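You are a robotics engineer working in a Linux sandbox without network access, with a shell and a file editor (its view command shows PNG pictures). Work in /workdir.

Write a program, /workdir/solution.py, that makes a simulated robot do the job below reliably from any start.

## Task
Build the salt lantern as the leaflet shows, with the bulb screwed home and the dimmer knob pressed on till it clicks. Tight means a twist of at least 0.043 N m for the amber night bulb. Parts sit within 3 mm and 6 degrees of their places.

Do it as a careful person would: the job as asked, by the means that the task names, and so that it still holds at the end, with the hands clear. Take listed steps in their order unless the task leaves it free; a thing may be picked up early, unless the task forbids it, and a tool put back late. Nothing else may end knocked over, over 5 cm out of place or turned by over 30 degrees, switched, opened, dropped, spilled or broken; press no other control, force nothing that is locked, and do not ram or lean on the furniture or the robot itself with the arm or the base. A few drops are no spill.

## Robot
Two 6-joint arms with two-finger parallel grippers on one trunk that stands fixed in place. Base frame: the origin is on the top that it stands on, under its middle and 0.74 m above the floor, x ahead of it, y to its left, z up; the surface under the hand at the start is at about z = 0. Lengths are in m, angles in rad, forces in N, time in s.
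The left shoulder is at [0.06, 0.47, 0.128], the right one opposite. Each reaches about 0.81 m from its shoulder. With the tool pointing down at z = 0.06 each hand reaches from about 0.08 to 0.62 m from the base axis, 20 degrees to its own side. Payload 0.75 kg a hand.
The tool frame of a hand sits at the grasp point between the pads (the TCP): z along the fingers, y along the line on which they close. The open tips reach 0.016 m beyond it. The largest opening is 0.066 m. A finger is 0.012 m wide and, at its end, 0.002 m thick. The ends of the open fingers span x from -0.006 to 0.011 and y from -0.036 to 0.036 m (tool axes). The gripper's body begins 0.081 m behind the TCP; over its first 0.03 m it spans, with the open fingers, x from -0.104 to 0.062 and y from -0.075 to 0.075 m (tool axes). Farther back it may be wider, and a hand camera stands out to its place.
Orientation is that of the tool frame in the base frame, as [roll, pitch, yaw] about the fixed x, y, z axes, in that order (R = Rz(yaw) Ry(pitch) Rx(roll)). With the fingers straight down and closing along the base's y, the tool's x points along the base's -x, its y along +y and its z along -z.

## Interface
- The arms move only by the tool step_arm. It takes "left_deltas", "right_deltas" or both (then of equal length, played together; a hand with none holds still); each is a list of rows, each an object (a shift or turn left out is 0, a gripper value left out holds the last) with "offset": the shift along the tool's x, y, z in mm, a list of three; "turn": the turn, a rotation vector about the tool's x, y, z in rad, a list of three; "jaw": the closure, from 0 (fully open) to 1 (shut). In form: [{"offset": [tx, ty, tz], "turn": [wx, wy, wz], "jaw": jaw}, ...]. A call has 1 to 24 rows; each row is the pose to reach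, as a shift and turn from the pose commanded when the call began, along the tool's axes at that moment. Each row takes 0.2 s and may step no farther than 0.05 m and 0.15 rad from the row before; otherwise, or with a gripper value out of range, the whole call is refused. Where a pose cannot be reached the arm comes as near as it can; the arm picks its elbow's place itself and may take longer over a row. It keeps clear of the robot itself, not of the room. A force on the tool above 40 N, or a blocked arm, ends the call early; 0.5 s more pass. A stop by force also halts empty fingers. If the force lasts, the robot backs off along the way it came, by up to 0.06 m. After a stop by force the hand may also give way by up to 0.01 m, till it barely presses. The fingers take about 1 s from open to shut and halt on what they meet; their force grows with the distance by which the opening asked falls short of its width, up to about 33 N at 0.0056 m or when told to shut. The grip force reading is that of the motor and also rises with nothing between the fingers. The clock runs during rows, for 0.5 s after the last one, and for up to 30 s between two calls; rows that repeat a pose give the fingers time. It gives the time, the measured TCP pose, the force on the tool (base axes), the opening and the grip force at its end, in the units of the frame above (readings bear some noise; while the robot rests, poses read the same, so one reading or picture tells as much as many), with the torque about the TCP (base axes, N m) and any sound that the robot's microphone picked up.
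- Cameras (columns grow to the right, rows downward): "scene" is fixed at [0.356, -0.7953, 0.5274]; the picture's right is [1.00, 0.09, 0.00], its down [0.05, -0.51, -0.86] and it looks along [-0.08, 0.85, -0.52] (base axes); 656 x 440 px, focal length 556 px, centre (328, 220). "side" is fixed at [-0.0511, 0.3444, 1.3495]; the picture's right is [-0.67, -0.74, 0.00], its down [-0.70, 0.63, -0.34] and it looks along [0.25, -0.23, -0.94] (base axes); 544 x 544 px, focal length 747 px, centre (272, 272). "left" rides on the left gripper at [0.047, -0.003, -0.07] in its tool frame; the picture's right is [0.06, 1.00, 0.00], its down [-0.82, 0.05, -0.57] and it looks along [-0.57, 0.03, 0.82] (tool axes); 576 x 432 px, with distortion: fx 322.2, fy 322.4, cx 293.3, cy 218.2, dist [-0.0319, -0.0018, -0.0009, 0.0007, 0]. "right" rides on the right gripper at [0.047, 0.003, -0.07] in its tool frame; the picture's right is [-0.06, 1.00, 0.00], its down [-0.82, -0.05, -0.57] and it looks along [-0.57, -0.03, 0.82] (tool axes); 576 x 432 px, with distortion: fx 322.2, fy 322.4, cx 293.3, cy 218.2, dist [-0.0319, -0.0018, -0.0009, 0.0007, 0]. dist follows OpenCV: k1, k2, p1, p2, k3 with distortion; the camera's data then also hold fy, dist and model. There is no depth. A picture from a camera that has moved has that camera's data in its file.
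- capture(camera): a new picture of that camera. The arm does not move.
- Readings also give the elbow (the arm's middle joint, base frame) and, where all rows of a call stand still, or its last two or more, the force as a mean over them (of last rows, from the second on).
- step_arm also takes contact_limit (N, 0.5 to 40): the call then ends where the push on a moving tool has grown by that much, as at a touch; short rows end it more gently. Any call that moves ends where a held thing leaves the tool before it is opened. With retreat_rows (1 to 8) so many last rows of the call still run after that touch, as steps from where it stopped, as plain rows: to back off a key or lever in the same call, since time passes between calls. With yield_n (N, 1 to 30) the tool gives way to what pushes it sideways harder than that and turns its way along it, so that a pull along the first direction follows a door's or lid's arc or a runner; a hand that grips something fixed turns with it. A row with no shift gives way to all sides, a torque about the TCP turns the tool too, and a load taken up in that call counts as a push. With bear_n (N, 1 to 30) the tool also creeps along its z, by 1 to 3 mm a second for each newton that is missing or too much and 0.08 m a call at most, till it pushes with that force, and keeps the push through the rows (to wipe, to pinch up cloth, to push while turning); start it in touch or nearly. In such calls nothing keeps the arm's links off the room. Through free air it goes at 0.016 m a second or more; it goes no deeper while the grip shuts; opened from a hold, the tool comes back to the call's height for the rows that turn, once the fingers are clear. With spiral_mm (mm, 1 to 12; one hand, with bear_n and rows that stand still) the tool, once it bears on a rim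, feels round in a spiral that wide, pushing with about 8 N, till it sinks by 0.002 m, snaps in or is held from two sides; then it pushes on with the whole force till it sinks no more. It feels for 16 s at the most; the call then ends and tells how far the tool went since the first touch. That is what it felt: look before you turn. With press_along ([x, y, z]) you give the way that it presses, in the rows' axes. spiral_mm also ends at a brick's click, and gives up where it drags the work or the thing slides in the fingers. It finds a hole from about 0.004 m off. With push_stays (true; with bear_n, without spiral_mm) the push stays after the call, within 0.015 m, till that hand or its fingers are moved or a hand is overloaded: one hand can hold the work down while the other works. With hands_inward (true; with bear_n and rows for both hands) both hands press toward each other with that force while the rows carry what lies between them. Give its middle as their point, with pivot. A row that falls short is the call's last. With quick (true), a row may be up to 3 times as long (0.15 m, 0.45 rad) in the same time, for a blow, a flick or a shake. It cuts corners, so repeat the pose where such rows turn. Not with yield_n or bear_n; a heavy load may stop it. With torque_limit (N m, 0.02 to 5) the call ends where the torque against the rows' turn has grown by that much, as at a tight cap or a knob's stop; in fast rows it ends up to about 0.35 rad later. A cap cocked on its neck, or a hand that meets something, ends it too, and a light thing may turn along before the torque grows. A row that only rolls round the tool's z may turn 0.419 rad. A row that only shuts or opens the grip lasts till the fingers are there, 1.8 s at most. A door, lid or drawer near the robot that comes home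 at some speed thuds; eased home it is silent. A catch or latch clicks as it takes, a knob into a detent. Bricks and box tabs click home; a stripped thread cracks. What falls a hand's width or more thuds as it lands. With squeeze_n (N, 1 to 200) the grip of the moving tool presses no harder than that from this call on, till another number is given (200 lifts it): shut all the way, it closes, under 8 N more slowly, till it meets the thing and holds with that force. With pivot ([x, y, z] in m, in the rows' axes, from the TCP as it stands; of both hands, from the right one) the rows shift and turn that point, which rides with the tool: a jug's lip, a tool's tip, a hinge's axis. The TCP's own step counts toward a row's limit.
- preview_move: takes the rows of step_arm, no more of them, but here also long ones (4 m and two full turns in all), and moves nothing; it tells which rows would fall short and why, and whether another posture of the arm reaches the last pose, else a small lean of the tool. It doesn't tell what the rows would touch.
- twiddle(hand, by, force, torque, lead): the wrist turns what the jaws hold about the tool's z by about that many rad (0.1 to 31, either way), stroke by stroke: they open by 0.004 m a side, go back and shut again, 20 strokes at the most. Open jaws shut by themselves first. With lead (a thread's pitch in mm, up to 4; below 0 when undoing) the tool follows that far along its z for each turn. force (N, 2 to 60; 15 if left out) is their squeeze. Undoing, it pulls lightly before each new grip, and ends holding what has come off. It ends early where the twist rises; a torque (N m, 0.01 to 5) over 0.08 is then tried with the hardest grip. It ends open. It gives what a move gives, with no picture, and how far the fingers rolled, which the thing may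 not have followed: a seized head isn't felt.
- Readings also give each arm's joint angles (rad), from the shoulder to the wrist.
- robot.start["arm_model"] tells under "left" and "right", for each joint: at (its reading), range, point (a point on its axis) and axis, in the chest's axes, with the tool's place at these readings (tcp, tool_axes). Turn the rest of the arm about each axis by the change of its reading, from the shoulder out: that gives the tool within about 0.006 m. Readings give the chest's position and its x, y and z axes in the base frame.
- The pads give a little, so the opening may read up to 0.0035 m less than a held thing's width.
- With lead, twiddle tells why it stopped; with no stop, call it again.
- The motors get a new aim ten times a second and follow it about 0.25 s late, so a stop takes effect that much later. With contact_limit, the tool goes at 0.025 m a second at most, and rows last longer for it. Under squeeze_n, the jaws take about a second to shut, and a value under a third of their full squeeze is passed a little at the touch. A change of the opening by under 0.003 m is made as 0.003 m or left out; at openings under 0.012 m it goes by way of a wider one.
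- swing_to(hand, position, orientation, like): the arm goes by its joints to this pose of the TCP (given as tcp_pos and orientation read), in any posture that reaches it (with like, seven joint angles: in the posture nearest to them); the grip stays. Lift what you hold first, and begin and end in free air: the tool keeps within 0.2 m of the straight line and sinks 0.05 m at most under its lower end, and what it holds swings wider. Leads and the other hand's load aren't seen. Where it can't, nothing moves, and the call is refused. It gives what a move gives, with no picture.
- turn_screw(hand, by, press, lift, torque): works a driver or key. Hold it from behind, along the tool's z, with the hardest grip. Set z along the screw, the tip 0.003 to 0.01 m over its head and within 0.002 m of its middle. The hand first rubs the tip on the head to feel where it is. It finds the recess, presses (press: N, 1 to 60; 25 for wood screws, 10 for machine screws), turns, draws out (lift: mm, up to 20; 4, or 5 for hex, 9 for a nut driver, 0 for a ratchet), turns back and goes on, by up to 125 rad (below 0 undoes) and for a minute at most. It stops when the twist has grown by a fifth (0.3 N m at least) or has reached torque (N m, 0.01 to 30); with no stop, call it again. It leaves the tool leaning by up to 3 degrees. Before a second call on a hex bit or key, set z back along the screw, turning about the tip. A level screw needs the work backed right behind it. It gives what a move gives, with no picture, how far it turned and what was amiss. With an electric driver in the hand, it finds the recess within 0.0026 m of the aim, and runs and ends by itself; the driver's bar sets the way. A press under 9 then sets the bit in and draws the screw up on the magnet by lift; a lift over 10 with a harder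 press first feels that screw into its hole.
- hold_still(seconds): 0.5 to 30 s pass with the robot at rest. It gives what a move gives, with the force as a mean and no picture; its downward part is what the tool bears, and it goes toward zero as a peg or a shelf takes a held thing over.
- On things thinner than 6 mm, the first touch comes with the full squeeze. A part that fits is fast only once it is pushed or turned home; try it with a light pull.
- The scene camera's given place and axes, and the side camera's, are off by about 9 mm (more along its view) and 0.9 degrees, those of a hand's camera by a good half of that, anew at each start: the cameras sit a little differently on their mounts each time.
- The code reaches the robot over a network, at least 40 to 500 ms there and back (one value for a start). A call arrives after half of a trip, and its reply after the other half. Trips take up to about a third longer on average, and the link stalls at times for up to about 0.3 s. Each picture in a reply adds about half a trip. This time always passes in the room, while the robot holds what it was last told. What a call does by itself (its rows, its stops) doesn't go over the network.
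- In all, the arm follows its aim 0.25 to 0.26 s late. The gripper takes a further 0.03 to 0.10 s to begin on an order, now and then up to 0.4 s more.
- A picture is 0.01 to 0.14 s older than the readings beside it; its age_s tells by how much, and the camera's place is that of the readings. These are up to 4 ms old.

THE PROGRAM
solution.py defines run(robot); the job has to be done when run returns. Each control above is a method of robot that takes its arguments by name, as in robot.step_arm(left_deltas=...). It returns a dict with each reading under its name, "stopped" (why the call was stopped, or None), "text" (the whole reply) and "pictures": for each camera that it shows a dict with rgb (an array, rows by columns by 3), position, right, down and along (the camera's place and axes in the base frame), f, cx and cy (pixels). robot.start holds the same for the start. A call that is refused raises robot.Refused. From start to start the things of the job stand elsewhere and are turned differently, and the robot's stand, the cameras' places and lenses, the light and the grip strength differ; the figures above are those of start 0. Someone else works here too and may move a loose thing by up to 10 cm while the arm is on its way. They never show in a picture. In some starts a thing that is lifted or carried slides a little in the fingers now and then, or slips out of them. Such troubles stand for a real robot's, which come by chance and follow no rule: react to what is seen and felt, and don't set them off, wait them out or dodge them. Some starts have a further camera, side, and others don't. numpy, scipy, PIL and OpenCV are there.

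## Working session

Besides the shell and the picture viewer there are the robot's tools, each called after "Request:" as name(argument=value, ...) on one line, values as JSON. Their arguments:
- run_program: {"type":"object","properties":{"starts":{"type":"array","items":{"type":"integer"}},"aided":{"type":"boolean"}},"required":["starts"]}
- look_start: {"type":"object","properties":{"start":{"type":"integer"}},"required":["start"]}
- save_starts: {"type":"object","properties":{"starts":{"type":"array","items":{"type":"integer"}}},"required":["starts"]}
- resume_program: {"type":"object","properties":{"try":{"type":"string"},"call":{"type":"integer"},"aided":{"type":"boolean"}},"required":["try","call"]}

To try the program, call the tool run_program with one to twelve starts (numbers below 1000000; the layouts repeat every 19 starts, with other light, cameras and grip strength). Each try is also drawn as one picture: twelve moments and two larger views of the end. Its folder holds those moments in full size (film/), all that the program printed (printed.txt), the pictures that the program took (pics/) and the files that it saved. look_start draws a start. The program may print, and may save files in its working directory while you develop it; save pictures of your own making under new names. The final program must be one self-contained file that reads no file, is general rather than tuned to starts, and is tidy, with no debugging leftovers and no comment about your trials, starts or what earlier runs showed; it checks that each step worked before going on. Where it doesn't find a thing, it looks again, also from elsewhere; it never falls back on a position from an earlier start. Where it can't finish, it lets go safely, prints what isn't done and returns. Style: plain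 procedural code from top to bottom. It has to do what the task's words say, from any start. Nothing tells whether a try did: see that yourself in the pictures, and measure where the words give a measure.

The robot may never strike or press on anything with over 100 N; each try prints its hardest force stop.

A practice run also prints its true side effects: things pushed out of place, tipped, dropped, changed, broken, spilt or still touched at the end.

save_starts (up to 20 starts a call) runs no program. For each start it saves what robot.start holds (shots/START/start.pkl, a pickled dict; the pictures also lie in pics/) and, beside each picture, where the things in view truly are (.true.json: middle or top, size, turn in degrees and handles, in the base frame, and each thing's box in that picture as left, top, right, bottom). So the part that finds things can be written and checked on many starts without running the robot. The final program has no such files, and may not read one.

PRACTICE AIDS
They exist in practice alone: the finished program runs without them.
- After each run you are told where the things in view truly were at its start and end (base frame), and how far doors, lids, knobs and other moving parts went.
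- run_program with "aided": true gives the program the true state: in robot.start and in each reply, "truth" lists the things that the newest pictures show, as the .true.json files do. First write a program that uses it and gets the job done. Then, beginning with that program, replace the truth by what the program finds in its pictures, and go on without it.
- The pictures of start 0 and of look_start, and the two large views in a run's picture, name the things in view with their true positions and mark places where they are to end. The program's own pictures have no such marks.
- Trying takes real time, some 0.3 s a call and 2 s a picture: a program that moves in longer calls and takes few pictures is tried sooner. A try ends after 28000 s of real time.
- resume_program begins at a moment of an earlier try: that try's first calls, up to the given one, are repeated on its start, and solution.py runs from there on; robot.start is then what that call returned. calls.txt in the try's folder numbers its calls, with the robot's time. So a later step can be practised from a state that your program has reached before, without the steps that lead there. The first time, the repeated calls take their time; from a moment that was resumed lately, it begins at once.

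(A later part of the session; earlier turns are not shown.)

```bash
cd /workdir; ls; wc -l src/*.py dev/*.py; cat src/i_handle.py
```

```text
dev
pics
runs
shots
solution.py
src
start0
tools
v
   96 src/a_math.py
  374 src/b_edges.py
  103 src/c_parts.py
  161 src/d_arm.py
  240 src/e_move.py
  329 src/f_see.py
  182 src/g_find.py
  107 src/h_grip.py
  164 src/i_handle.py
   40 dev/common.py
   25 dev/e1.py
   26 dev/e2.py
   10 dev/e3.py
   32 dev/e4.py
    6 dev/e5.py
   14 dev/e6.py
   58 dev/harness.py
 1967 total
# ---------------------------------------------------------------- taking and placing

SQUEEZE = {'bulb': 15}


def find_close(job, views, name):
    """Finds a resting part that is a few millimetres from where it was thought to be."""
    f = job['scene'][name]
    at = world_of(job['scene'], name)
    steps = np.r_[0, np.arange(-21, 22, 1.5)] * MM
    x, y, yaw = grid_of(steps, steps, np.r_[0, np.arange(-40, 41, 5)] * DEG if kind_of(name) == 'bulb' else [0.0])
    middle = apply(at, SHAPES[kind_of(name)]['solids'][0, :3])
    poses = likely_poses(job, views, name, pose(middle) @ flat(x, y, 0.0, yaw) @ pose(-middle) @ at, 5)
    best = try_poses(job, views, name, [at, *poses], np.maximum(f['doubt'], doubt_of(2, 1, 1, 1)), (6, 3))[0]
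    if best['support'] > 0.6 and best['count'] > 25:
        f.update(at=best['at'], guess=best['at'], missing=False, support=best['support'])


def eye_up(job, name, hand):
    """Looks at a part that is about to be taken."""
    views = look(job, hand)
    if job['scene'][name]['support'] < 0.75:
        find_close(job, views, name)
    demand(not job['scene'][name]['missing'], f'the {kind_of(name)} is not where it was')


def depth_of(kind, hold):
    """How far the part reaches back between the fingers, from their tips."""
    solids = SHAPES[kind]['solids']
    return float(np.clip(0.016 - apply(inv(hold), solids[:, :3] + solids[:, 3:6] * UP)[:, 2].min(), 0.015, 0.06))


def pick_up(job, name, hand, hold):
    """Takes a part with this grip (in its own axes)."""
    scene, kind = job['scene'], kind_of(name)
    back = depth_of(kind, hold) + 0.012
    set_jaw(job, hand, OPENING[kind])
    demand(travel(job, hand, joints_to(job, hand, world_of(scene, name) @ hold @ shift(z=-back - 0.018))),
           f'no way to the {kind}')
    eye_up(job, name, hand)
    slide(job, hand, world_of(scene, name) @ hold @ shift(z=-back), 0.004)
    eye_up(job, name, hand)
    target = world_of(scene, name) @ hold
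    demand(glide(job, hand, joints_to(job, hand, np.array([target @ shift(z=-d) for d in (back - 0.008, back / 2, 0)])),
                 0.004, free=False), f'the hand was stopped at the {kind}')
    off = apply(inv(true_tool(job, hand)) @ target, PAD) - PAD
    demand(np.linalg.norm(off) < 0.007, f'the hand did not get round the {kind}')
    set_jaw(job, hand, 0.0, squeeze_n=SQUEEZE.get(kind, 200))
    send(job, hand, [job[hand]['aim']] * 3)
    demand(abs(job[hand]['gap'] + 0.0015 - WIDTH[kind]) < 0.004, f'the fingers missed the {kind}')
    put(job, name, pose(off * (1, 0, 1)) @ inv(hold), doubt_of(0.2, 0.2, 0.2, 0.2), hand)
    scene[name]['width'] = job[hand]['gap']


def lift(job, hand, rise, stride=0.006):
    return slide(job, hand, shift(z=rise) @ true_tool(job, hand), stride)


def held_at(job, name):
    f = job['scene'][name]
    return true_tool(job, f['parent']) @ f['carried']


def joints_for(job, name, poses):
    """The readings at which the held part has these poses, in the plinth's axes."""
    f = job['scene'][name]
    return joints_to(job, f['parent'], world_of(job['scene'], 'plinth') @ np.array(poses) @ inv(f['carried']))


def carry(job, name, poses, stride=0.0015, **options):
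    return glide(job, job['scene'][name]['parent'], joints_for(job, name, poses), stride, **options)


def off_seat(job, name, seat):
    """Where the held part is, in its seat's axes."""
    return six_of(inv(world_of(job['scene'], 'plinth') @ seat) @ held_at(job, name))


def rim_of(kind):
    """Points, in a part's axes, where it first meets what takes it."""
    half = {'tile': (0.008, 0.046), 'roof': (0.074, 0.074), 'reflector': (0.027, 0.027), 'dome': (0.027, 0.027)}.get(kind, (0.015, 0.015))
    return np.array([(a * half[0], b * half[1], z) for a, b in CORNERS for z in (0.0, 0.008)])


def watch(job, name, spots):
    """Brings the free hand's camera to see the spots from across the line of sight of the working hand's."""
    hand = job['scene'][name]['parent']
    sight = spots.mean(0) - world_of(job['scene'], hand + ' eye')[:3, 3]
    bearings = np.arctan2(sight[1], sight[0]) + np.array([s * a for a in (90, 70, 110, 50, 130, 30, 150) for s in (-1, 1)]) * DEG
    return go_to_look(job, OTHER[hand], spots, (0.20, 0.24, 0.29), np.array([30, 38, 22, 48]) * DEG, bearings)


def way_in(kind, toward, depths):
    """A part's poses, in its seat's axes, with its lowest point at these depths under the rim that takes it.
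    It leans toward the shoulder and rights itself as it sinks, which keeps every joint moving one way. A post goes in
    corner first and is drawn into that corner of its hole."""
    depths, entry = np.array(depths, float), seats_of(kind)[1]
    if kind == 'post':
        corner = np.sign(toward) * (1, 1, 0)
        lean = np.interp(depths / MM, (-24, -1, 6, 11, 14), (20, 14, 9.5, 3, 0)) * DEG
        inside = np.interp(depths / MM, (-1, 6, 10, 14), (4, -3, -2, 0.6)) * MM
        return np.array([pose((0.0136 - u) * corner + (entry - d) * UP, rot(a * unit(np.cross(UP, corner)))) @ pose(-0.013 * corner)
                         for d, a, u in zip(depths, lean, inside)])
    axis = spun(30 * DEG, 2) @ unit(np.cross(UP, toward))
    return np.array([pose((entry - d) * UP, rot(max(0, 0.002 - d) * 3.5 * axis)) for d in depths])


def depth_in(job, name, seat):
    """How far the held part's lowest point is under the rim."""
    kind = kind_of(name)
    points = rim_of(kind) * (13 / 15 if kind == 'post' else 0)
    return seats_of(kind)[1] - apply(nudge(off_seat(job, name, seat)), points)[:, 2].min()


def choose_lean(job, name, seat):
    """The way, in the seat's axes, that the part is best leant on its way in."""
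    hand, kind = job['scene'][name]['parent'], kind_of(name)
    toward = unit(apply(inv(world_of(job['scene'], 'plinth') @ seat), SHOULDER[hand]) * (1, 1, 0))
    solids, balls = fixed_obstacles(job, hand, name), hand_balls(job[hand]['gap'])
    options = []
    for angle in (0, 45, -45, 90, -90, 135, -135, 180):
        way = spun(angle * DEG, 2) @ toward
        q = joints_for(job, name, seat @ way_in(kind, way, (-0.020, -0.008, 0.003, 0.010)))
        room = clearances(job, hand, q, solids, balls).min()
        options.append((min(strain_of(q).max(), 50) + abs(angle) / 60 + 4 * max(0, 1 - room / 0.009) ** 2, angle))
    return spun(min(options)[1] * DEG, 2) @ toward


def enter(job, name, seat, toward, aside=(0.0, 0.0)):
    """Tries once to bring the held part's foot into its seat; tells whether it went in."""
    f, kind = job['scene'][name], kind_of(name)
    hand, goal = f['parent'], seat @ shift(*aside)
    hover = goal @ way_in(kind, toward, (-0.020, -0.008))
    for _ in range(3):
        carry(job, name, hover[:1], 0.006)
        carry(job, name, hover[1:])
        look(job, hand, OTHER[hand])
        demand(not f['missing'], f'the {kind} is not seen in the hand')
        off = off_seat(job, name, hover[1])
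        if np.linalg.norm(off[:2]) < 0.004 and abs(off[2]) < 0.005 and np.linalg.norm(off[3:]) < 2.5 * DEG:
            break
    depths = (-0.001, 0.006, 0.010) if kind == 'post' else (-0.002, 0.002, 0.005)
    carry(job, name, goal @ way_in(kind, toward, depths), free=False, rest=2)
    look(job, hand, OTHER[hand])
    return depth_in(job, name, seat) > (0.0065 if kind == 'post' else 0.002)


def lower(job, name, seat, height, stride=0.002):
    """Lowers the held part, upright, to this height over its seat. Gives the height that it reaches."""
    start = off_seat(job, name, seat)[2]
    carry(job, name, [seat @ shift(z=z) for z in np.linspace(start, height, int((start - height) / 0.02) + 2)[1:]],
          stride, free=False, rest=2)
    return off_seat(job, name, seat)[2]


def let_go(job, name, seat):
    """Opens the fingers and draws the hand back along them."""
    kind, hand = kind_of(name), job['scene'][name]['parent']
    back = depth_of(kind, inv(job['scene'][name]['at'])) + 0.015
    spin = turn(z=yaw_of(nudge(off_seat(job, name, seat))) * (kind in LOOSE))
    put(job, name, seat @ spin, doubt_of(1, 2, 1, 0 if kind in LOOSE else 1), 'plinth', doubt_of(0.4, 0.4, 0.3, 0.3))
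    set_jaw(job, hand, min(WIDEST, WIDTH[kind] + 0.014))
    tool = true_tool(job, hand)
    slide(job, hand, pose(back * unit(UP - tool[:3, 2])) @ tool, 0.006)
```

```bash
cd /workdir; cat dev/harness.py dev/common.py dev/e5.py
```

```text
import pickle,time,traceback,copy,os,sys
np.set_printoptions(precision=1,suppress=True,linewidth=200)
DEV={'n':0,'calls':[],'looks':[],'marks':{},'log':[],'t0':time.time()}
SIX=np.array([1e3,1e3,1e3,1/DEG,1/DEG,1/DEG])
def log(*a):
    DEV['log'].append(f"[{DEV['n']}] "+' '.join(f'{x:.2f}' if isinstance(x,(float,np.floating)) else str(x) for x in a))
def slim(job):
    j={k:v for k,v in job.items() if k not in('robot','reply')}
    for h in HANDS: j[h]={**j[h],'view':{k:v for k,v in j[h]['view'].items() if k in('focal','centre','dist')}}
    j['scene']={n:{**f,'form':'kit' if f['form'] is SHAPES.get(kind_of(n),0) else f['form']} for n,f in j['scene'].items()}
    return pickle.dumps(j)
def unslim(b,robot=None):
    job=pickle.loads(b);job['robot']=robot
    for n,f in job['scene'].items():
        if isinstance(f['form'],str): f['form']=SHAPES[kind_of(n)]
    for h in HANDS:
        job[h]['view']['blind']=np.zeros((432,576),np.uint8);mask_fingers(job[h]['view'],job[h]['mount'],job[h]['gap'])
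    return job
class Proxy:
    def __init__(s,r): s.r=r;s.start=r.start;s.Refused=r.Refused
    def __getattr__(s,name):
        def call(**kw):
            try: out=getattr(s.r,name)(**kw)
            except s.Refused as e: log('REFUSED',name,e);raise
            DEV['n']+=1
            keep={k:v for k,v in out.items() if k!='pictures'};keep['pictures']={c:{k:v for k,v in p.items() if k!='rgb'} for c,p in out.get('pictures',{}).items()}
            for c,p in out.get('pictures',{}).items(): keep['pictures'][c]['png']=cv2.imencode('.png',np.asarray(p['rgb']),[cv2.IMWRITE_PNG_COMPRESSION,1])[1]
            DEV['calls'].append((DEV['n'],name,kw,keep))
            if out.get('truth'): DEV['truth']=out['truth']
            if name!='capture':
                extra=[l for l in out['text'].split('\n') if not l.startswith(('time:','left_','right_','chest ','left joints allow','right joints allow')) and l.strip()]
                if extra or out['stopped']: log('SAYS',name,out['stopped'],' | '.join(extra)[:400])
            return out
        return call
def mark(job,label):
    DEV['marks'][label]=(DEV['n'],slim(job));log('MARK',label,'cpu',time.process_time(),'wall',time.time()-DEV['t0'])
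def resume(robot,run,label):
    n,b=pickle.load(open(f'/workdir/runs/{run}/marks.pkl','rb'))[label];job=unslim(b,robot);DEV['n']=n
    job['reply']=robot.start
    return job
_look=look
def look(job,*hands):
    before=slim(job);views=_look(job,*hands);DEV['looks'].append((DEV['n'],hands,before,slim(job)))
    job['located']=all(job[h]['located'] for h in hands);log('look',hands,[job[h]['located'] for h in hands],' '.join(f"{n.replace(' ','')}:{f['support']:.2f}/{f['count']}" for n,f in job['scene'].items() if f.get('count',0)>=12 and(f['support']<0.8 or n in('board','plinth') or f['parent'] in HANDS)))
    return views
_correct=correct_fix
def correct_fix(job,hand,seen,spread):
    d=six_of(inv(over_board(job['fix'],hand,job[hand]['q']))@seen)*SIX;ok=_correct(job,hand,seen,spread)
    if not ok or DEV.get('verbose'): log('fix',hand,ok,d.round(2).tolist())
    return ok
_run=globals().get('run')
def run(robot):
    try: (globals().get('experiment') or _run)(Proxy(robot))
    except Exception: log(traceback.format_exc());print(traceback.format_exc()[-700:])
    finally:
        log('END cpu',time.process_time())
        open('log.txt','w').write('\n'.join(DEV['log'])+'\n');pickle.dump(DEV['marks'],open('marks.pkl','wb'))
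        pickle.dump({k:DEV[k] for k in('calls','looks')},open('log.pkl','wb'))
def state(job,hand):
    r=job['reply']
    return f"F {np.array(r.get(hand+'_mean force',r[hand+'_force']))} gap {job[hand]['gap']*1e3:.1f}"
def tilt_of(G): return np.degrees(np.arctan2(np.hypot(G[0,2],G[1,2]),-G[2,2]))*np.sign(G[2,0])
_look2=look
def look(job,*hands):
    v=_look2(job,*hands)
    if not DEV.get('verbose') and job['located']: DEV['log'].pop()
    return v
_carry=carry
def carry(job,name,poses,*a,**kw):
    r=_carry(job,name,poses,*a,**kw);DEV['aimed']=poses[-1]
    if DEV.get('carry'): log('   carry off',off_seat(job,name,poses[-1])*SIX,state(job,job['scene'][name]['parent']))
    return r
_look3=look
def look(job,*hands):
    v=_look3(job,*hands);name=load_of(job,hands[0])
    if DEV.get('carry') and name and len(hands)>1 and 'aimed' in DEV:
        f=job['scene'][name];log('   look  off',off_seat(job,name,DEV['aimed'])*SIX,'slip',six_of(pose(-PAD)@f['at']@job['G']@pose(PAD))*SIX,f"{f['support']:.2f}/{f['count']}")
    return v
def fetch(job,name,kind,k=0):
    sc=job['scene'];seats,entry=seats_of(kind,k);P=world_of(sc,'plinth')
    cost,hand,G=plan_grip(job,name,P@seats,entry+.012);log('plan',name,cost,hand,tilt_of(G) if hand else 0,apply(G,PAD)[2]*1e3 if hand else 0)
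    demand(hand,'no plan');job['G']=G
    park(job,OTHER[hand]);pick_up(job,name,hand,G)
    lift(job,hand,.03);look(job,hand);log('held',six_of(pose(-PAD)@sc[name]['at']@G@pose(PAD))*SIX,sc[name]['support'],state(job,hand))
    seat=seats[plan_seat(job,name,world_of(sc,'plinth')@seats,entry+.012) or 0];toward=choose_lean(job,name,seat)
    demand(travel(job,hand,joints_for(job,name,seat@way_in(kind,toward,[-.022]))[0]),'travel')
    if not watch(job,name,apply(world_of(sc,'plinth')@seat@shift(z=entry+.001),rim_of(kind))): log('NO WATCH')
    job['seat']=seat;job['toward']=toward
    return seat,toward,hand
def place(job,name,kind,k=0,repeat=1,tries=7):
    sc=job['scene'];seat,toward,hand=fetch(job,name,kind,k);mark(job,name+' near');good=0
    for a in range(tries):
        ok=enter(job,name,seat,toward);good+=ok;log('ENTER',name,ok,depth_in(job,name,seat)*1e3,job[hand]['q'].round(2).tolist())
        if good>=repeat: break
        lift(job,hand,depth_in(job,name,seat)+.008,.003)
    demand(ok,'no entry')
    lower(job,name,seat,-.001);look(job,hand,OTHER[hand]);log('seen',off_seat(job,name,seat)*SIX)
    let_go(job,name,seat);look(job,hand,OTHER[hand]);log('placed',six_of(inv(seat)@sc[name]['at'])*SIX,sc[name]['support']);mark(job,name)
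def experiment(robot):
    job=new_job(robot);sc=job['scene'];DEV['carry']=1
    log('survey',survey(job));mark(job,'surveyed')
    for kind in('post','tile'):
        for k in range(4): place(job,f'{kind} {k}',kind,k,2 if kind=='post' else 1)
    place(job,'roof','roof')
```

Request:
run_program(starts=[0,1,2], aided=true)

```text
start 0: the program ran to its end; ended at 737 s after 352 calls; force stops 0; side effects: none; picture: runs/018_start0/film.png
truly, at the start (base frame, m): lantern plinth middle [0.332, 0.027, 0.034], turned -90.0 degrees; brass reflector middle [0.2, -0.252, 0.011], turned 133.0 degrees; grooved post middle [0.364, -0.124, 0.069], turned -90.0 degrees; grooved post middle [0.363, -0.194, 0.069], turned -90.0 degrees; grooved post middle [0.434, -0.124, 0.069], turned -90.0 degrees; grooved post middle [0.433, -0.194, 0.069], turned -90.0 degrees; salt tile middle [0.276, 0.202, 0.056], turned -90.0 degrees; salt tile middle [0.326, 0.202, 0.056], turned -90.0 degrees; salt tile middle [0.376, 0.201, 0.056], turned -90.0 degrees; salt tile middle [0.426, 0.201, 0.056], turned -90.0 degrees; lantern roof middle [0.332, 0.362, 0.026], turned -90.0 degrees; salt dome middle [0.24, -0.346, 0.027], turned 77.0 degrees; amber night bulb middle [0.383, -0.273, 0.019], turned 68.0 degrees; brass dimmer knob middle [0.458, -0.324, 0.014], turned 37.0 degrees; project board middle [0.35, 0.026, 0.011], turned -90.0 degrees; lantern leaflet middle [0.614, 0.08, 0.133], turned -92.0 degrees
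truly, at the end (base frame, m): lantern plinth middle [0.332, 0.026, 0.034], turned -90.0 degrees; brass reflector middle [0.199, -0.252, 0.011], turned 133.0 degrees; grooved post middle [0.404, 0.079, 0.085], turned 0.0 degrees; grooved post middle [0.296, 0.079, 0.085], turned 89.0 degrees; grooved post middle [0.403, -0.029, 0.085], turned -90.0 degrees; grooved post middle [0.295, -0.028, 0.085], turned -180.0 degrees; salt tile middle [0.35, -0.031, 0.086], turned -1.0 degrees; salt tile middle [0.405, 0.024, 0.086], turned -91.0 degrees; salt tile middle [0.351, 0.08, 0.086], turned 0.0 degrees; salt tile middle [0.293, 0.025, 0.086], turned 90.0 degrees; lantern roof middle [0.35, 0.026, 0.144], turned -90.0 degrees; salt dome middle [0.24, -0.346, 0.027], turned 77.0 degrees; amber night bulb middle [0.37, -0.266, 0.019], turned 151.0 degrees; brass dimmer knob middle [0.458, -0.325, 0.014], turned 37.0 degrees; project board middle [0.35, 0.026, 0.011], turned -90.0 degrees; lantern leaflet middle [0.614, 0.08, 0.133], turned -92.0 degrees

start 1: the program ran to its end; ended at 641 s after 311 calls; force stops 0; side effects: lan tile1 is still touched; picture: runs/018_start1/film.png
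truly, at the start (base frame, m): lantern plinth middle [0.304, 0.042, 0.034], turned 12.0 degrees; brass reflector middle [0.218, -0.157, 0.012], turned -29.0 degrees; grooved post middle [0.371, -0.1, 0.069], turned -90.0 degrees; grooved post middle [0.371, -0.17, 0.069], turned -90.0 degrees; grooved post middle [0.441, -0.1, 0.069], turned -90.0 degrees; grooved post middle [0.441, -0.17, 0.069], turned -90.0 degrees; salt tile middle [0.281, 0.225, 0.056], turned -90.0 degrees; salt tile middle [0.331, 0.225, 0.056], turned -90.0 degrees; salt tile middle [0.381, 0.225, 0.056], turned -90.0 degrees; salt tile middle [0.431, 0.225, 0.056], turned -90.0 degrees; lantern roof middle [0.336, 0.385, 0.026], turned -90.0 degrees; salt dome middle [0.237, -0.296, 0.027], turned -46.0 degrees; amber night bulb middle [0.434, -0.283, 0.019], turned 44.0 degrees; brass dimmer knob middle [0.488, -0.254, 0.014], turned -160.0 degrees; project board middle [0.356, 0.05, 0.011], turned -90.0 degrees; lantern leaflet middle [0.618, 0.028, 0.133], turned -90.0 degrees
truly, at the end (base frame, m): lantern plinth middle [0.304, 0.04, 0.034], turned 12.0 degrees; brass reflector middle [0.218, -0.157, 0.012], turned -29.0 degrees; grooved post middle [0.236, 0.099, 0.085], turned 102.0 degrees; grooved post middle [0.259, -0.006, 0.085], turned -168.0 degrees; grooved post middle [0.342, 0.125, 0.087], turned 12.0 degrees; grooved post middle [0.368, 0.006, 0.09], turned -78.0 degrees; salt tile middle [0.357, 0.069, 0.091], turned -79.0 degrees; salt tile middle [0.291, 0.108, 0.196], turned 13.0 degrees; salt tile middle [0.381, 0.225, 0.056], turned -90.0 degrees; salt tile middle [0.431, 0.225, 0.056], turned -90.0 degrees; lantern roof middle [0.336, 0.385, 0.026], turned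 -90.0 degrees; salt dome middle [0.237, -0.296, 0.027], turned -46.0 degrees; amber night bulb middle [0.426, -0.271, 0.019], turned 126.0 degrees; brass dimmer knob middle [0.488, -0.254, 0.014], turned -160.0 degrees; project board middle [0.356, 0.05, 0.011], turned -90.0 degrees; lantern leaflet middle [0.618, 0.028, 0.133], turned -90.0 degrees
Traceback (most recent call last):
  File "solution.py", line 1827, in run
    try: (globals().get('experiment') or _run)(Proxy(robot))
         ~~~~~~~~~~~~~~~~~~~~~~~~~~~~~~~~~~~~~^^^^^^^^^^^^^^
  File "solution.py", line 1883, in experiment
    for k in range(4): place(job,f'{kind} {k}',kind,k,2 if kind=='post' else 1)
                       ~~~~~^^^^^^^^^^^^^^^^^^^^^^^^^^^^^^^^^^^^^^^^^^^^^^^^^^^
  File "solution.py", line 1873, in place
    demand(ok,'no entry')
    ~~~~~~^^^^^^^^^^^^^^^
  File "solution.py", line 16, in demand
    raise Setback(complaint)
<run_path>.Setback: no entry

start 2: the program ran to its end; ended at 551 s after 268 calls; force stops 0; side effects: lan tile0 is still touched; picture: runs/018_start2/film.png
truly, at the start (base frame, m): lantern plinth middle [0.34, -0.007, 0.034], turned 100.0 degrees; brass reflector middle [0.216, -0.237, 0.012], turned -37.0 degrees; grooved post middle [0.361, -0.15, 0.069], turned -90.0 degrees; grooved post middle [0.362, -0.22, 0.069], turned -90.0 degrees; grooved post middle [0.431, -0.149, 0.069], turned -90.0 degrees; grooved post middle [0.432, -0.219, 0.069], turned -90.0 degrees; salt tile middle [0.269, 0.174, 0.056], turned -90.0 degrees; salt tile middle [0.319, 0.175, 0.056], turned -90.0 degrees; salt tile middle [0.369, 0.175, 0.056], turned -90.0 degrees; salt tile middle [0.419, 0.176, 0.056], turned -90.0 degrees; lantern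 roof middle [0.323, 0.335, 0.026], turned -90.0 degrees; salt dome middle [0.258, -0.323, 0.027], turned -63.0 degrees; amber night bulb middle [0.482, -0.254, 0.019], turned -106.0 degrees; brass dimmer knob middle [0.394, -0.278, 0.014], turned 101.0 degrees; project board middle [0.345, 0.0, 0.011], turned -90.0 degrees; lantern leaflet middle [0.623, 0.023, 0.133], turned -90.0 degrees
truly, at the end (base frame, m): lantern plinth middle [0.34, -0.008, 0.034], turned 100.0 degrees; brass reflector middle [0.216, -0.237, 0.012], turned -37.0 degrees; grooved post middle [0.278, -0.073, 0.085], turned -170.0 degrees; grooved post middle [0.384, -0.055, 0.085], turned -80.0 degrees; grooved post middle [0.259, 0.034, 0.085], turned 99.0 degrees; grooved post middle [0.366, 0.051, 0.085], turned 10.0 degrees; salt tile middle [0.312, 0.043, 0.198], turned 9.0 degrees; salt tile middle [0.319, 0.175, 0.056], turned -90.0 degrees; salt tile middle [0.369, 0.175, 0.056], turned -90.0 degrees; salt tile middle [0.419, 0.175, 0.056], turned -90.0 degrees; lantern roof middle [0.323, 0.335, 0.026], turned -90.0 degrees; salt dome middle [0.257, -0.323, 0.027], turned -63.0 degrees; amber night bulb middle [0.477, -0.253, 0.019], turned 166.0 degrees; brass dimmer knob middle [0.394, -0.278, 0.014], turned 101.0 degrees; project board middle [0.345, 0.0, 0.011], turned -90.0 degrees; lantern leaflet middle [0.623, 0.023, 0.133], turned -90.0 degrees
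Traceback (most recent call last):
  File "solution.py", line 1827, in run
    try: (globals().get('experiment') or _run)(Proxy(robot))
         ~~~~~~~~~~~~~~~~~~~~~~~~~~~~~~~~~~~~~^^^^^^^^^^^^^^
  File "solution.py", line 1883, in experiment
    for k in range(4): place(job,f'{kind} {k}',kind,k,2 if kind=='post' else 1)
                       ~~~~~^^^^^^^^^^^^^^^^^^^^^^^^^^^^^^^^^^^^^^^^^^^^^^^^^^^
  File "solution.py", line 1873, in place
    demand(ok,'no entry')
    ~~~~~~^^^^^^^^^^^^^^^
  File "solution.py", line 16, in demand
    raise Setback(complaint)
<run_path>.Setback: no entry
```

```bash
cd /workdir; cat src/a_math.py src/c_parts.py src/e_move.py
```

```text
import numpy as np
import cv2
from scipy.spatial.transform import Rotation

MM = 0.001
DEG = np.pi / 180
UP = np.array([0.0, 0.0, 1.0])


class Setback(Exception):
    """A check has failed; the step is to be taken up again."""


def demand(condition, complaint):
    if not condition:
        raise Setback(complaint)


# ---------------------------------------------------------------- poses (4 x 4 matrices)

def unit(v):
    v = np.asarray(v, float)
    return v / (np.linalg.norm(v, axis=-1, keepdims=True) + 1e-12)


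def wrap(angle, period=2 * np.pi):
    return (angle + period / 2) % period - period / 2


def rot(vector):
    return cv2.Rodrigues(np.asarray(vector, float))[0]


def rotvec(matrix):
    return Rotation.from_matrix(matrix).as_rotvec()


def spun(angle, axis):
    """Rotation matrices about the x, y or z axis (0, 1, 2)."""
    out = np.zeros(np.shape(angle) + (3, 3))
    i, j = (axis + 1) % 3, (axis + 2) % 3
    out[..., axis, axis] = 1
    out[..., i, i] = out[..., j, j] = np.cos(angle)
    out[..., j, i], out[..., i, j] = np.sin(angle), -np.sin(angle)
    return out


def pose(position=(0, 0, 0), axes=np.eye(3)):
    out = np.zeros(np.broadcast_shapes(np.shape(position)[:-1], np.shape(axes)[:-2]) + (4, 4))
    out[..., :3, :3], out[..., :3, 3], out[..., 3, 3] = axes, position, 1
    return out


def shift(x=0.0, y=0.0, z=0.0):
    return pose((x, y, z))


def turn(x=0.0, y=0.0, z=0.0):
    return pose(axes=rot((x, y, z)))


def flat(x, y, z, yaw=0.0):
    return pose(np.stack(np.broadcast_arrays(x, y, z), -1), spun(yaw, 2))


def inv(T):
    return pose(-T[:3, :3].T @ T[:3, 3], T[:3, :3].T)


def apply(T, points):
    moved = np.asarray(points, float) @ np.swapaxes(T[..., :3, :3], -1, -2)
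    return moved + (T[:3, 3] if T.ndim == 2 else T[..., None, :3, 3])


def nudge(six):
    return pose(six[:3], rot(six[3:]))


def six_of(T):
    return np.r_[T[:3, 3], rotvec(T[:3, :3])]


def yaw_of(T):
    return np.arctan2(T[1, 0], T[0, 0])


def lean_of(T):
    return np.arccos(np.clip(T[2, 2], -1, 1))


def blend(A, B, part):
    return A @ nudge(six_of(inv(A) @ B) * part)


def grid_of(*ranges):
    return [a.ravel() for a in np.meshgrid(*ranges, indexing='ij')]
# ---------------------------------------------------------------- the kit
# The board's axes: x away from the robot, origin under the mat's middle. The plinth's origin is the foot of its
# socket. Every other part has its origin in the middle of its underside and stands along z as it is built in.

CORNERS = ((1, -1), (1, 1), (-1, 1), (-1, -1))
MAT_TOP = 0.006
RACK_TOP = 0.021
PLINTH_HIGH = 0.030
POST_REACH = 0.054
HOLE_DEEP = 0.014
POST_HIGH = 0.116
TILE_HIGH = 0.100
ROOF_HIGH = 0.012
SOCKET_HIGH = 0.026
SHAFT_AT = -0.096
SHAFT_HIGH = 0.0075
STAND_AT = (-0.080, -0.145)
POSTS_AT = [(0.050 + 0.035 * a, -0.185 + 0.035 * b) for a, b in CORNERS]
TILES_AT = [(x, 0.175) for x in (-0.075, -0.025, 0.025, 0.075)]
ROOF_AT = (-0.020, 0.335, 0.020)


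def board_shape():
    blocks = [(0.050, -0.185, 0.120, 0.120), (*STAND_AT, 0.040, 0.040), (0.0, 0.175, 0.190, 0.120)]
    return shape([pit(rectangle(0, 0, 0.280, 0.840), MAT_TOP), circle(*STAND_AT, RACK_TOP, 0.0073, 12)]
                 + [prism(rectangle(*b), MAT_TOP, RACK_TOP, 4 * MM, False) for b in blocks]
                 + [pit(rectangle(*at, 0.0294, 0.0294), RACK_TOP, 4 * MM) for at in POSTS_AT],
                 [block(*b, 0, RACK_TOP) for b in blocks] + [block(0, 0, 0.280, 0.840, 0, MAT_TOP)])


def plinth_shape():
    slab = (0, -0.018, 0.164, 0.200)
    return shape([prism(rectangle(*slab), -PLINTH_HIGH, 0, 4 * MM, False), circle(0, 0, SOCKET_HIGH, 0.0073, 16)]
                 + [pit(rectangle(a * POST_REACH, b * POST_REACH, 0.0272, 0.0272), 0) for a, b in CORNERS],
                 [block(*slab, -PLINTH_HIGH, 0), rod(0, 0, 0.0102, 0, SOCKET_HIGH),
                  rod(0, SHAFT_AT, 0.0027, 0, SHAFT_HIGH)],
                 [lathe(0, 0, [(0.0102, 0), (0.0102, SOCKET_HIGH)], 3 * MM),
                  lathe(0, SHAFT_AT, [(0.0027, 0), (0.0027, SHAFT_HIGH)])])


def post_shape():
    """Its grooves open to -x and +y."""
    w, near, far, deep, top = 0.013, -0.0045, 0.0089, 0.005, POST_HIGH
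    outline = [(-w, -w), (w, -w), (w, w), (far, w), (far, w - deep), (near, w - deep), (near, w),
               (-w, w), (-w, -near), (deep - w, -near), (deep - w, -far), (-w, -far)]
    return shape([prism(outline, 0, top, 2.7 * MM)],
                 [block(deep / 2, -deep / 2, 2 * w - deep, 2 * w - deep, 0, top),
                  block((near - w) / 2, (w - near) / 2, w + near, w + near, 0, top),
                  block((w + far) / 2, 0, w - far, 2 * w, 0, top), block(0, -(w + far) / 2, 2 * w, w - far, 0, top),
                  rod(0, 0, 0.004, top, top + 0.010)],
                 [lathe(0, 0, [(0.004, top), (0.004, top + 0.010)], 2.6 * MM)])


def tile_shape():
    return shape([prism(rectangle(0, 0, 0.012, 0.090), 0, TILE_HIGH, 3 * MM)], [block(0, 0, 0.012, 0.090, 0, TILE_HIGH)])


def roof_shape():
    return shape([prism(rectangle(0, 0, 0.146, 0.146), 0, ROOF_HIGH, 4 * MM), circle(0, 0, ROOF_HIGH, 0.0216, 30)]
                 + [circle(a * POST_REACH, b * POST_REACH, ROOF_HIGH, 0.0046, 10) for a, b in CORNERS],
                 [block(0, 0, 0.146, 0.146, 0, ROOF_HIGH)])


def leaflet_shape(wide=0.210):
    """It leans back from its lower edge, which runs along y."""
    back, high = 0.180, 0.268
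    face = unit((-high, 0, back))
    ring = [(0, -wide, 0), (0, wide, 0), (back, wide, high), (back, -wide, high)]
    return shape([edge(a, b, face, face) for a, b in zip(ring, ring[1:] + ring[:1])],
                 [block(back * (1 + k / 12) / 2, 0, back * (1 - k / 12), 2 * wide, high * (k - 1) / 12, high * k / 12)
                  for k in range(1, 12)])


def knob_shape():
    return shape([circle(0, 0, 0.016, 0.0116, 30)], [rod(0, 0, 0.0127, 0, 0.015)],
                 [lathe(0, 0, MM * np.array([(12.4, 0.5), (12.9, 1.5), (12.9, 14.6), (11.6, 16)]))])


def reflector_shape():
    return shape([circle(0, 0, 0.012, 0.022, 36), circle(0, 0, 0.004, 0.011, 22)], [rod(0, 0, 0.026, 0, 0.004)],
                 [lathe(0, 0, [(0.026, 0), (0.026, 0.012)], 2.5 * MM)])


BULB_GLASS = MM * np.array([(10.5, 14.2), (13.1, 22), (13.1, 46.8), (11.2, 54), (7.1, 58), (1.3, 60)])


def bulb_shape():
    return shape([], [rod(0, 0, 0.010, 0.015, 0.054), rod(0, 0, 0.0124, 0.022, 0.047), rod(0, 0, 0.0055, 0, 0.059)],
                 [lathe(0, 0, BULB_GLASS, 1.7 * MM), lathe(0, 0, MM * np.array([(3, 0), (6.5, 2), (6.5, 20)]), 3 * MM)])


def dome_shape():
    return shape([], [rod(0, 0, 0.0262, 0.005, 0.021), rod(0, 0, 0.019, 0, 0.035), rod(0, 0, 0.010, 0, 0.040)],
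                 [lathe(0, 0, MM * np.array([(26.3, 4.5), (27.1, 12), (27.1, 19), (25.3, 27), (19, 36.5), (11, 41), (0, 42)]))])


SHAPES = {'board': board_shape(), 'plinth': plinth_shape(), 'post': post_shape(), 'tile': tile_shape(),
          'roof': roof_shape(), 'leaflet': leaflet_shape(), 'knob': knob_shape(), 'reflector': reflector_shape(),
          'bulb': bulb_shape(), 'dome': dome_shape()}


def kind_of(name):
    return name.split()[0]
# ---------------------------------------------------------------- moving
# Friction makes each joint rest short of its aim. An arm keeps its 'aim' (what the motors were told) and the 'lags'
# that it has met lately: reading less aim, in one row after going back and in one after going forth.

USUAL_LAGS = np.array([[3.5, 24.0, 14.0, 2.0, 3.0, 2.5], [-3.5, 4.0, -1.0, -2.0, -3.0, -2.5]]) * 1e-3
STIFFNESS = np.array([100.0, 330.0, 250.0, 40.0, 80.0, 40.0])


def read_tool(reply, hand):
    return pose(reply[hand + '_tcp_pos'], Rotation.from_euler('xyz', reply[hand + '_orientation']).as_matrix())


def take_in(job, reply):
    job['reply'] = reply
    for hand in HANDS:
        job[hand]['q'] = joints_of(hand, read_tool(reply, hand))
        job[hand]['gap'] = reply[hand + '_finger_gap']
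    place_arms(job)
    return reply


def lose_aim(job, hand):
    """After a call that ended by itself, the motors' aim is only roughly known."""
    job[hand].update(aim=job[hand]['q'], lags=USUAL_LAGS.copy(), lost=True)


def renew_aim(job, hand):
    """Makes the motors' aim known again, in free air."""
    arm = job[hand]
    tool = links_of(hand, arm['q'])[2]
    lose_aim(job, hand)
    take_in(job, job['robot'].swing_to(hand=hand, position=tool[:3, 3].tolist(), like=job['reply'][hand + '_joint angles'],
                                       orientation=Rotation.from_matrix(tool[:3, :3]).as_euler('xyz').tolist()))
    arm['lost'] = False


def load_of(job, hand):
    return next((name for name, f in job['scene'].items() if f['parent'] == hand and f['form'] is not None), None)


def check_load(job, hand):
    name = load_of(job, hand)
    if name and job[hand]['gap'] < job['scene'][name]['width'] - 0.007:
        job['last seen'][name] = world_of(job['scene'], name)
        del job['scene'][name]
        raise Setback(f'the {kind_of(name)} slipped out of the fingers')


def send(job, hand, aims, jaw=None, **options):
    """Plays joint aims as rows. Tells whether all of them ran."""
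    arm = job[hand]
    for first in range(0, len(aims), 24):
        part = np.array(aims[first:first + 24])
        steps = inv(links_of(hand, arm['aim'])[2]) @ links_of(hand, part)[2]
        rows = [{'offset': (s[:3, 3] / MM).tolist(), 'turn': rotvec(s[:3, :3]).tolist()} for s in steps]
        if jaw is not None:
            rows[0]['jaw'] = float(jaw)
        reply = take_in(job, job['robot'].step_arm(**{hand + '_deltas': rows}, **options))
        arm['aim'] = part[-1]
        if reply['stopped']:
            lose_aim(job, hand)
        check_load(job, hand)
        if reply['stopped']:
            return False
    return True


def in_steps(hand, start, end, stride):
    """Joint angles from start to end, so close that the tool goes at most stride a step."""
    tools = links_of(hand, np.linspace(start, end, 9))[2]
    moves = np.linalg.norm(np.diff(tools[:, :3, 3], axis=0), axis=1).max()
    turns = np.linalg.norm(rotvec(np.swapaxes(tools[:-1, :3, :3], 1, 2) @ tools[1:, :3, :3]), axis=1).max()
    return np.linspace(start, end, int(8 * max(moves / stride, turns / min(0.115, 5 * stride))) + 2)[1:]


def glide(job, hand, goals, stride=0.03, rest=1, free=True, **options):
    """Goes through these readings, making up for the joints' friction. In free air it learns the lags at the end."""
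    arm = job[hand]
    at, aims, way, lag = arm['q'], [arm['aim']], np.zeros(6), arm['q'] - arm['aim']
    for goal in goals:
        moves = np.abs(goal - at) > 0.8e-3
        way = np.where(moves, np.sign(goal - at), way)
        lag = np.where(moves, np.where(way > 0, arm['lags'][1], arm['lags'][0]), lag)
        steps = in_steps(hand, at, goal, stride) - lag
        aims += list(in_steps(hand, aims[-1], steps[0], 0.045)) + list(steps[1:])
        at = goal
    last = aims.pop()
    if np.abs(last - aims[-1]).max() > 0.02:
        aims += [last + part * (aims[-1] - last) for part in (0.4, 0.12)]
    done = send(job, hand, aims[1:] + [last] * (1 + rest), **options)
    if done and free:
        if np.abs(arm['q'] - arm['aim']).max() > 0.08:
            lose_aim(job, hand)
            return False
        arm['lags'] += 0.55 * (arm['q'] - arm['aim'] - arm['lags']) * np.array([way < 0, way > 0])
    return done


def slide(job, hand, target, stride=0.01, **options):
    """Takes the tool straight to a true pose."""
    start = true_tool(job, hand)
    count = int(np.linalg.norm(target[:3, 3] - start[:3, 3]) / 0.02) + 1
    goals = joints_to(job, hand, np.array([blend(start, target, (k + 1) / count) for k in range(count)]))
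    return glide(job, hand, goals, stride, **options)


def slopes_of(measure, q):
    return np.column_stack([(measure(q + 1e-5 * step) - measure(q)) / 1e-5 for step in np.eye(6)])


def steer(job, hand, target, tip, within=0.3 * MM, tries=5):
    """Swings the hand about its wrist, whose joints move finest, till the tip (a point in the tool's axes) is over
    where the target would put it, and the heading is the target's."""
    def error(q):
        tool = true_tool(job, hand, q)
        return np.r_[(apply(tool, tip) - apply(target, tip))[:2], 0.05 * rotvec(tool[:3, :3] @ target[:3, :3].T)[2]]

    for _ in range(tries):
        q = job[hand]['q']
        if np.linalg.norm(error(q)) < within:
            break
        slopes = slopes_of(error, q) * (0, 0, 0, 1, 1, 1)
        step = slopes.T @ np.linalg.solve(slopes @ slopes.T + 1e-4 * np.eye(3), error(q))
        glide(job, hand, [q - np.clip(step, -0.03, 0.03)])


def bear_down(job, hand, force, tip, rows=5):
    """Adds this much push, straight down at the tip, to what the arm exerts. It keeps the arm from pushing aside."""
    arm = job[hand]
    give = -force * slopes_of(lambda q: apply(true_tool(job, hand, q), tip), arm['q'])[2] / STIFFNESS
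    return send(job, hand, [arm['aim'] + give * min(1, (k + 1) / rows) for k in range(rows + 2)])


def set_jaw(job, hand, gap, **options):
    send(job, hand, [job[hand]['aim']] * 2, jaw=np.clip(1 - gap / WIDEST, 0, 1), **options)


# ---------------------------------------------------------------- keeping clear

def room_shape():
    return shape(solids=[block(0.3, 0, 3, 3, -1, 0), rod(0, 0, 0.05, 0, 0.05), block(-0.06, 0, 0.17, 0.09, 0, 0.6),
                         block(0.04, -0.47, 0.24, 0.21, 0, 0.025), block(0.04, 0.47, 0.24, 0.21, 0, 0.025),
                         block(0.3, 1.13, 3, 1, 0, 2), block(1.2, 0, 1, 3, 0, 2)])


def obstacles(job, hand, without=()):
    """The solids of everything but this arm, what it holds and the things named."""
    scene, rows = job['scene'], []
    for name, f in scene.items():
        if f['form'] is not None and name not in without and kind_of(chain(scene, name)[-1]) != hand:
            T = world_of(scene, name)
            wider = 0.012 if kind_of(name) in HANDS else f.get('margin', 0.0)
            rows += [np.r_[apply(T, s[:3]), T[:3, :3].ravel(), s[3:6] + wider, s[6]] for s in f['form']['solids']]
    return np.array(rows)


def depth_to(solids, points):
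    """The distance from each point to the nearest solid."""
    axes = solids[:, 3:12].reshape(-1, 3, 3)
    local = np.abs((points @ axes.transpose(1, 0, 2).reshape(3, -1)).reshape(len(points), -1, 3)
                   - np.einsum('mi,mij->mj', solids[:, :3], axes))
    out = local - solids[:, 12:15]
    is_round = solids[:, 15] > 0
    out[:, is_round, 0] = np.hypot(local[:, is_round, 0], local[:, is_round, 1]) - solids[is_round, 12]
    out[:, is_round, 1] = -1
    return (np.sqrt((np.maximum(out, 0) ** 2).sum(2)) + np.minimum(out.max(2), 0)).min(1)


def load_balls(job, hand):
    """Balls that cover what the hand holds, in the tool's axes."""
    balls = [np.zeros((0, 4))]
    for f in job['scene'].values():
        if f['parent'] == hand and f['form'] is not None:
            solids = f['form']['solids']
            low, high = (solids[:, :3] - solids[:, 3:6]).min(0), (solids[:, :3] + solids[:, 3:6]).max(0)
            points = np.column_stack(grid_of(*[np.linspace(a, b, int((b - a) / 0.03) + 2) for a, b in zip(low, high)]))
            balls.append(np.c_[apply(f['at'], points), np.full(len(points), 0.004)])
    return np.vstack(balls)


def clearances(job, hand, q, solids, balls):
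    """For each row of joint angles, how near the arm with these balls on its tool comes to the solids."""
    elbow, wrist, tool = true_links(job['fix'], hand, np.atleast_2d(q))
    crook = SHOULDER[hand] + spun(np.atleast_2d(q)[:, 0], 2) @ spun(np.atleast_2d(q)[:, 1], 1) @ (UPPER_ARM * UP)
    limbs = np.stack([wrist + part * (elbow - wrist) for part in np.linspace(0.15, 1, 6)] + [crook], 1)
    points = np.concatenate([apply(tool, balls[:, :3]), limbs], 1)
    radii = np.r_[balls[:, 3], np.full(7, 0.045)]
    return (depth_to(solids, points.reshape(-1, 3)).reshape(len(points), -1) - radii).min(1)


def find_route(job, hand, goal):
    """Joint angles to go through that keep clear of everything, or None."""
    start = job[hand]['q']
    solids = obstacles(job, hand)
    balls = np.vstack([hand_balls(job[hand]['gap']), load_balls(job, hand)])
    at_start, at_goal = clearances(job, hand, np.array([start, goal]), solids, balls)

    def is_free(a, b):
        steps = in_steps(hand, a, b, 0.015)
        tcp = links_of(hand, np.vstack([steps, start, goal]))[2][:, :3, 3]
        need = np.minimum(at_start + 0.25 * np.linalg.norm(tcp[:-2] - tcp[-2], axis=1),
                          at_goal + 0.25 * np.linalg.norm(tcp[:-2] - tcp[-1], axis=1))
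        need = np.minimum(need - 0.002, 0.025)
        return all((clearances(job, hand, steps[k::4], solids, balls) > need[k::4]).all()
                   for k in range(min(4, len(steps))))

    def raised(q):
        tool = true_tool(job, hand, q)
        inward = unit((SHOULDER[hand] - tool[:3, 3]) * (1, 1, 0))
        ups = [joints_to(job, hand, pose(rise * (UP + part * inward)) @ tool)
               for rise in (0.03, 0.07, 0.12, 0.18) for part in (0, 0.5, 1.2)]
        return [q] + [up for up in ups if np.isfinite(strain_of(up)) and is_free(q, up)]

    if is_free(start, goal):
        return [goal]
    pairs = [(a, b) for a in raised(start) for b in raised(goal)]
    pairs.sort(key=lambda p: np.abs(p[0] - start).sum() + np.abs(p[1] - goal).sum())
    for a, b in pairs[1:60]:
        if is_free(a, b):
            return [a, b, goal]
    for _ in range(200):
        a, b = pairs[job['dice'].integers(len(pairs))]
        via = (a + b) / 2 + job['dice'].normal((0, -0.3, 0, 0, 0, 0), 0.35)
        if np.isfinite(strain_of(via)) and is_free(a, via) and is_free(via, b):
            return [a, via, b, goal]
    return None


def travel(job, hand, goal, **options):
    """Goes round everything to these readings. Tells whether it got there."""
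    for _ in range(2):
        if job[hand]['lost']:
            renew_aim(job, hand)
        route = find_route(job, hand, goal)
        if route is None:
            return False
        job[hand]['lags'] = (job[hand]['lags'] + USUAL_LAGS) / 2
        if glide(job, hand, route, rest=2, **options):
            return True
    return False
```

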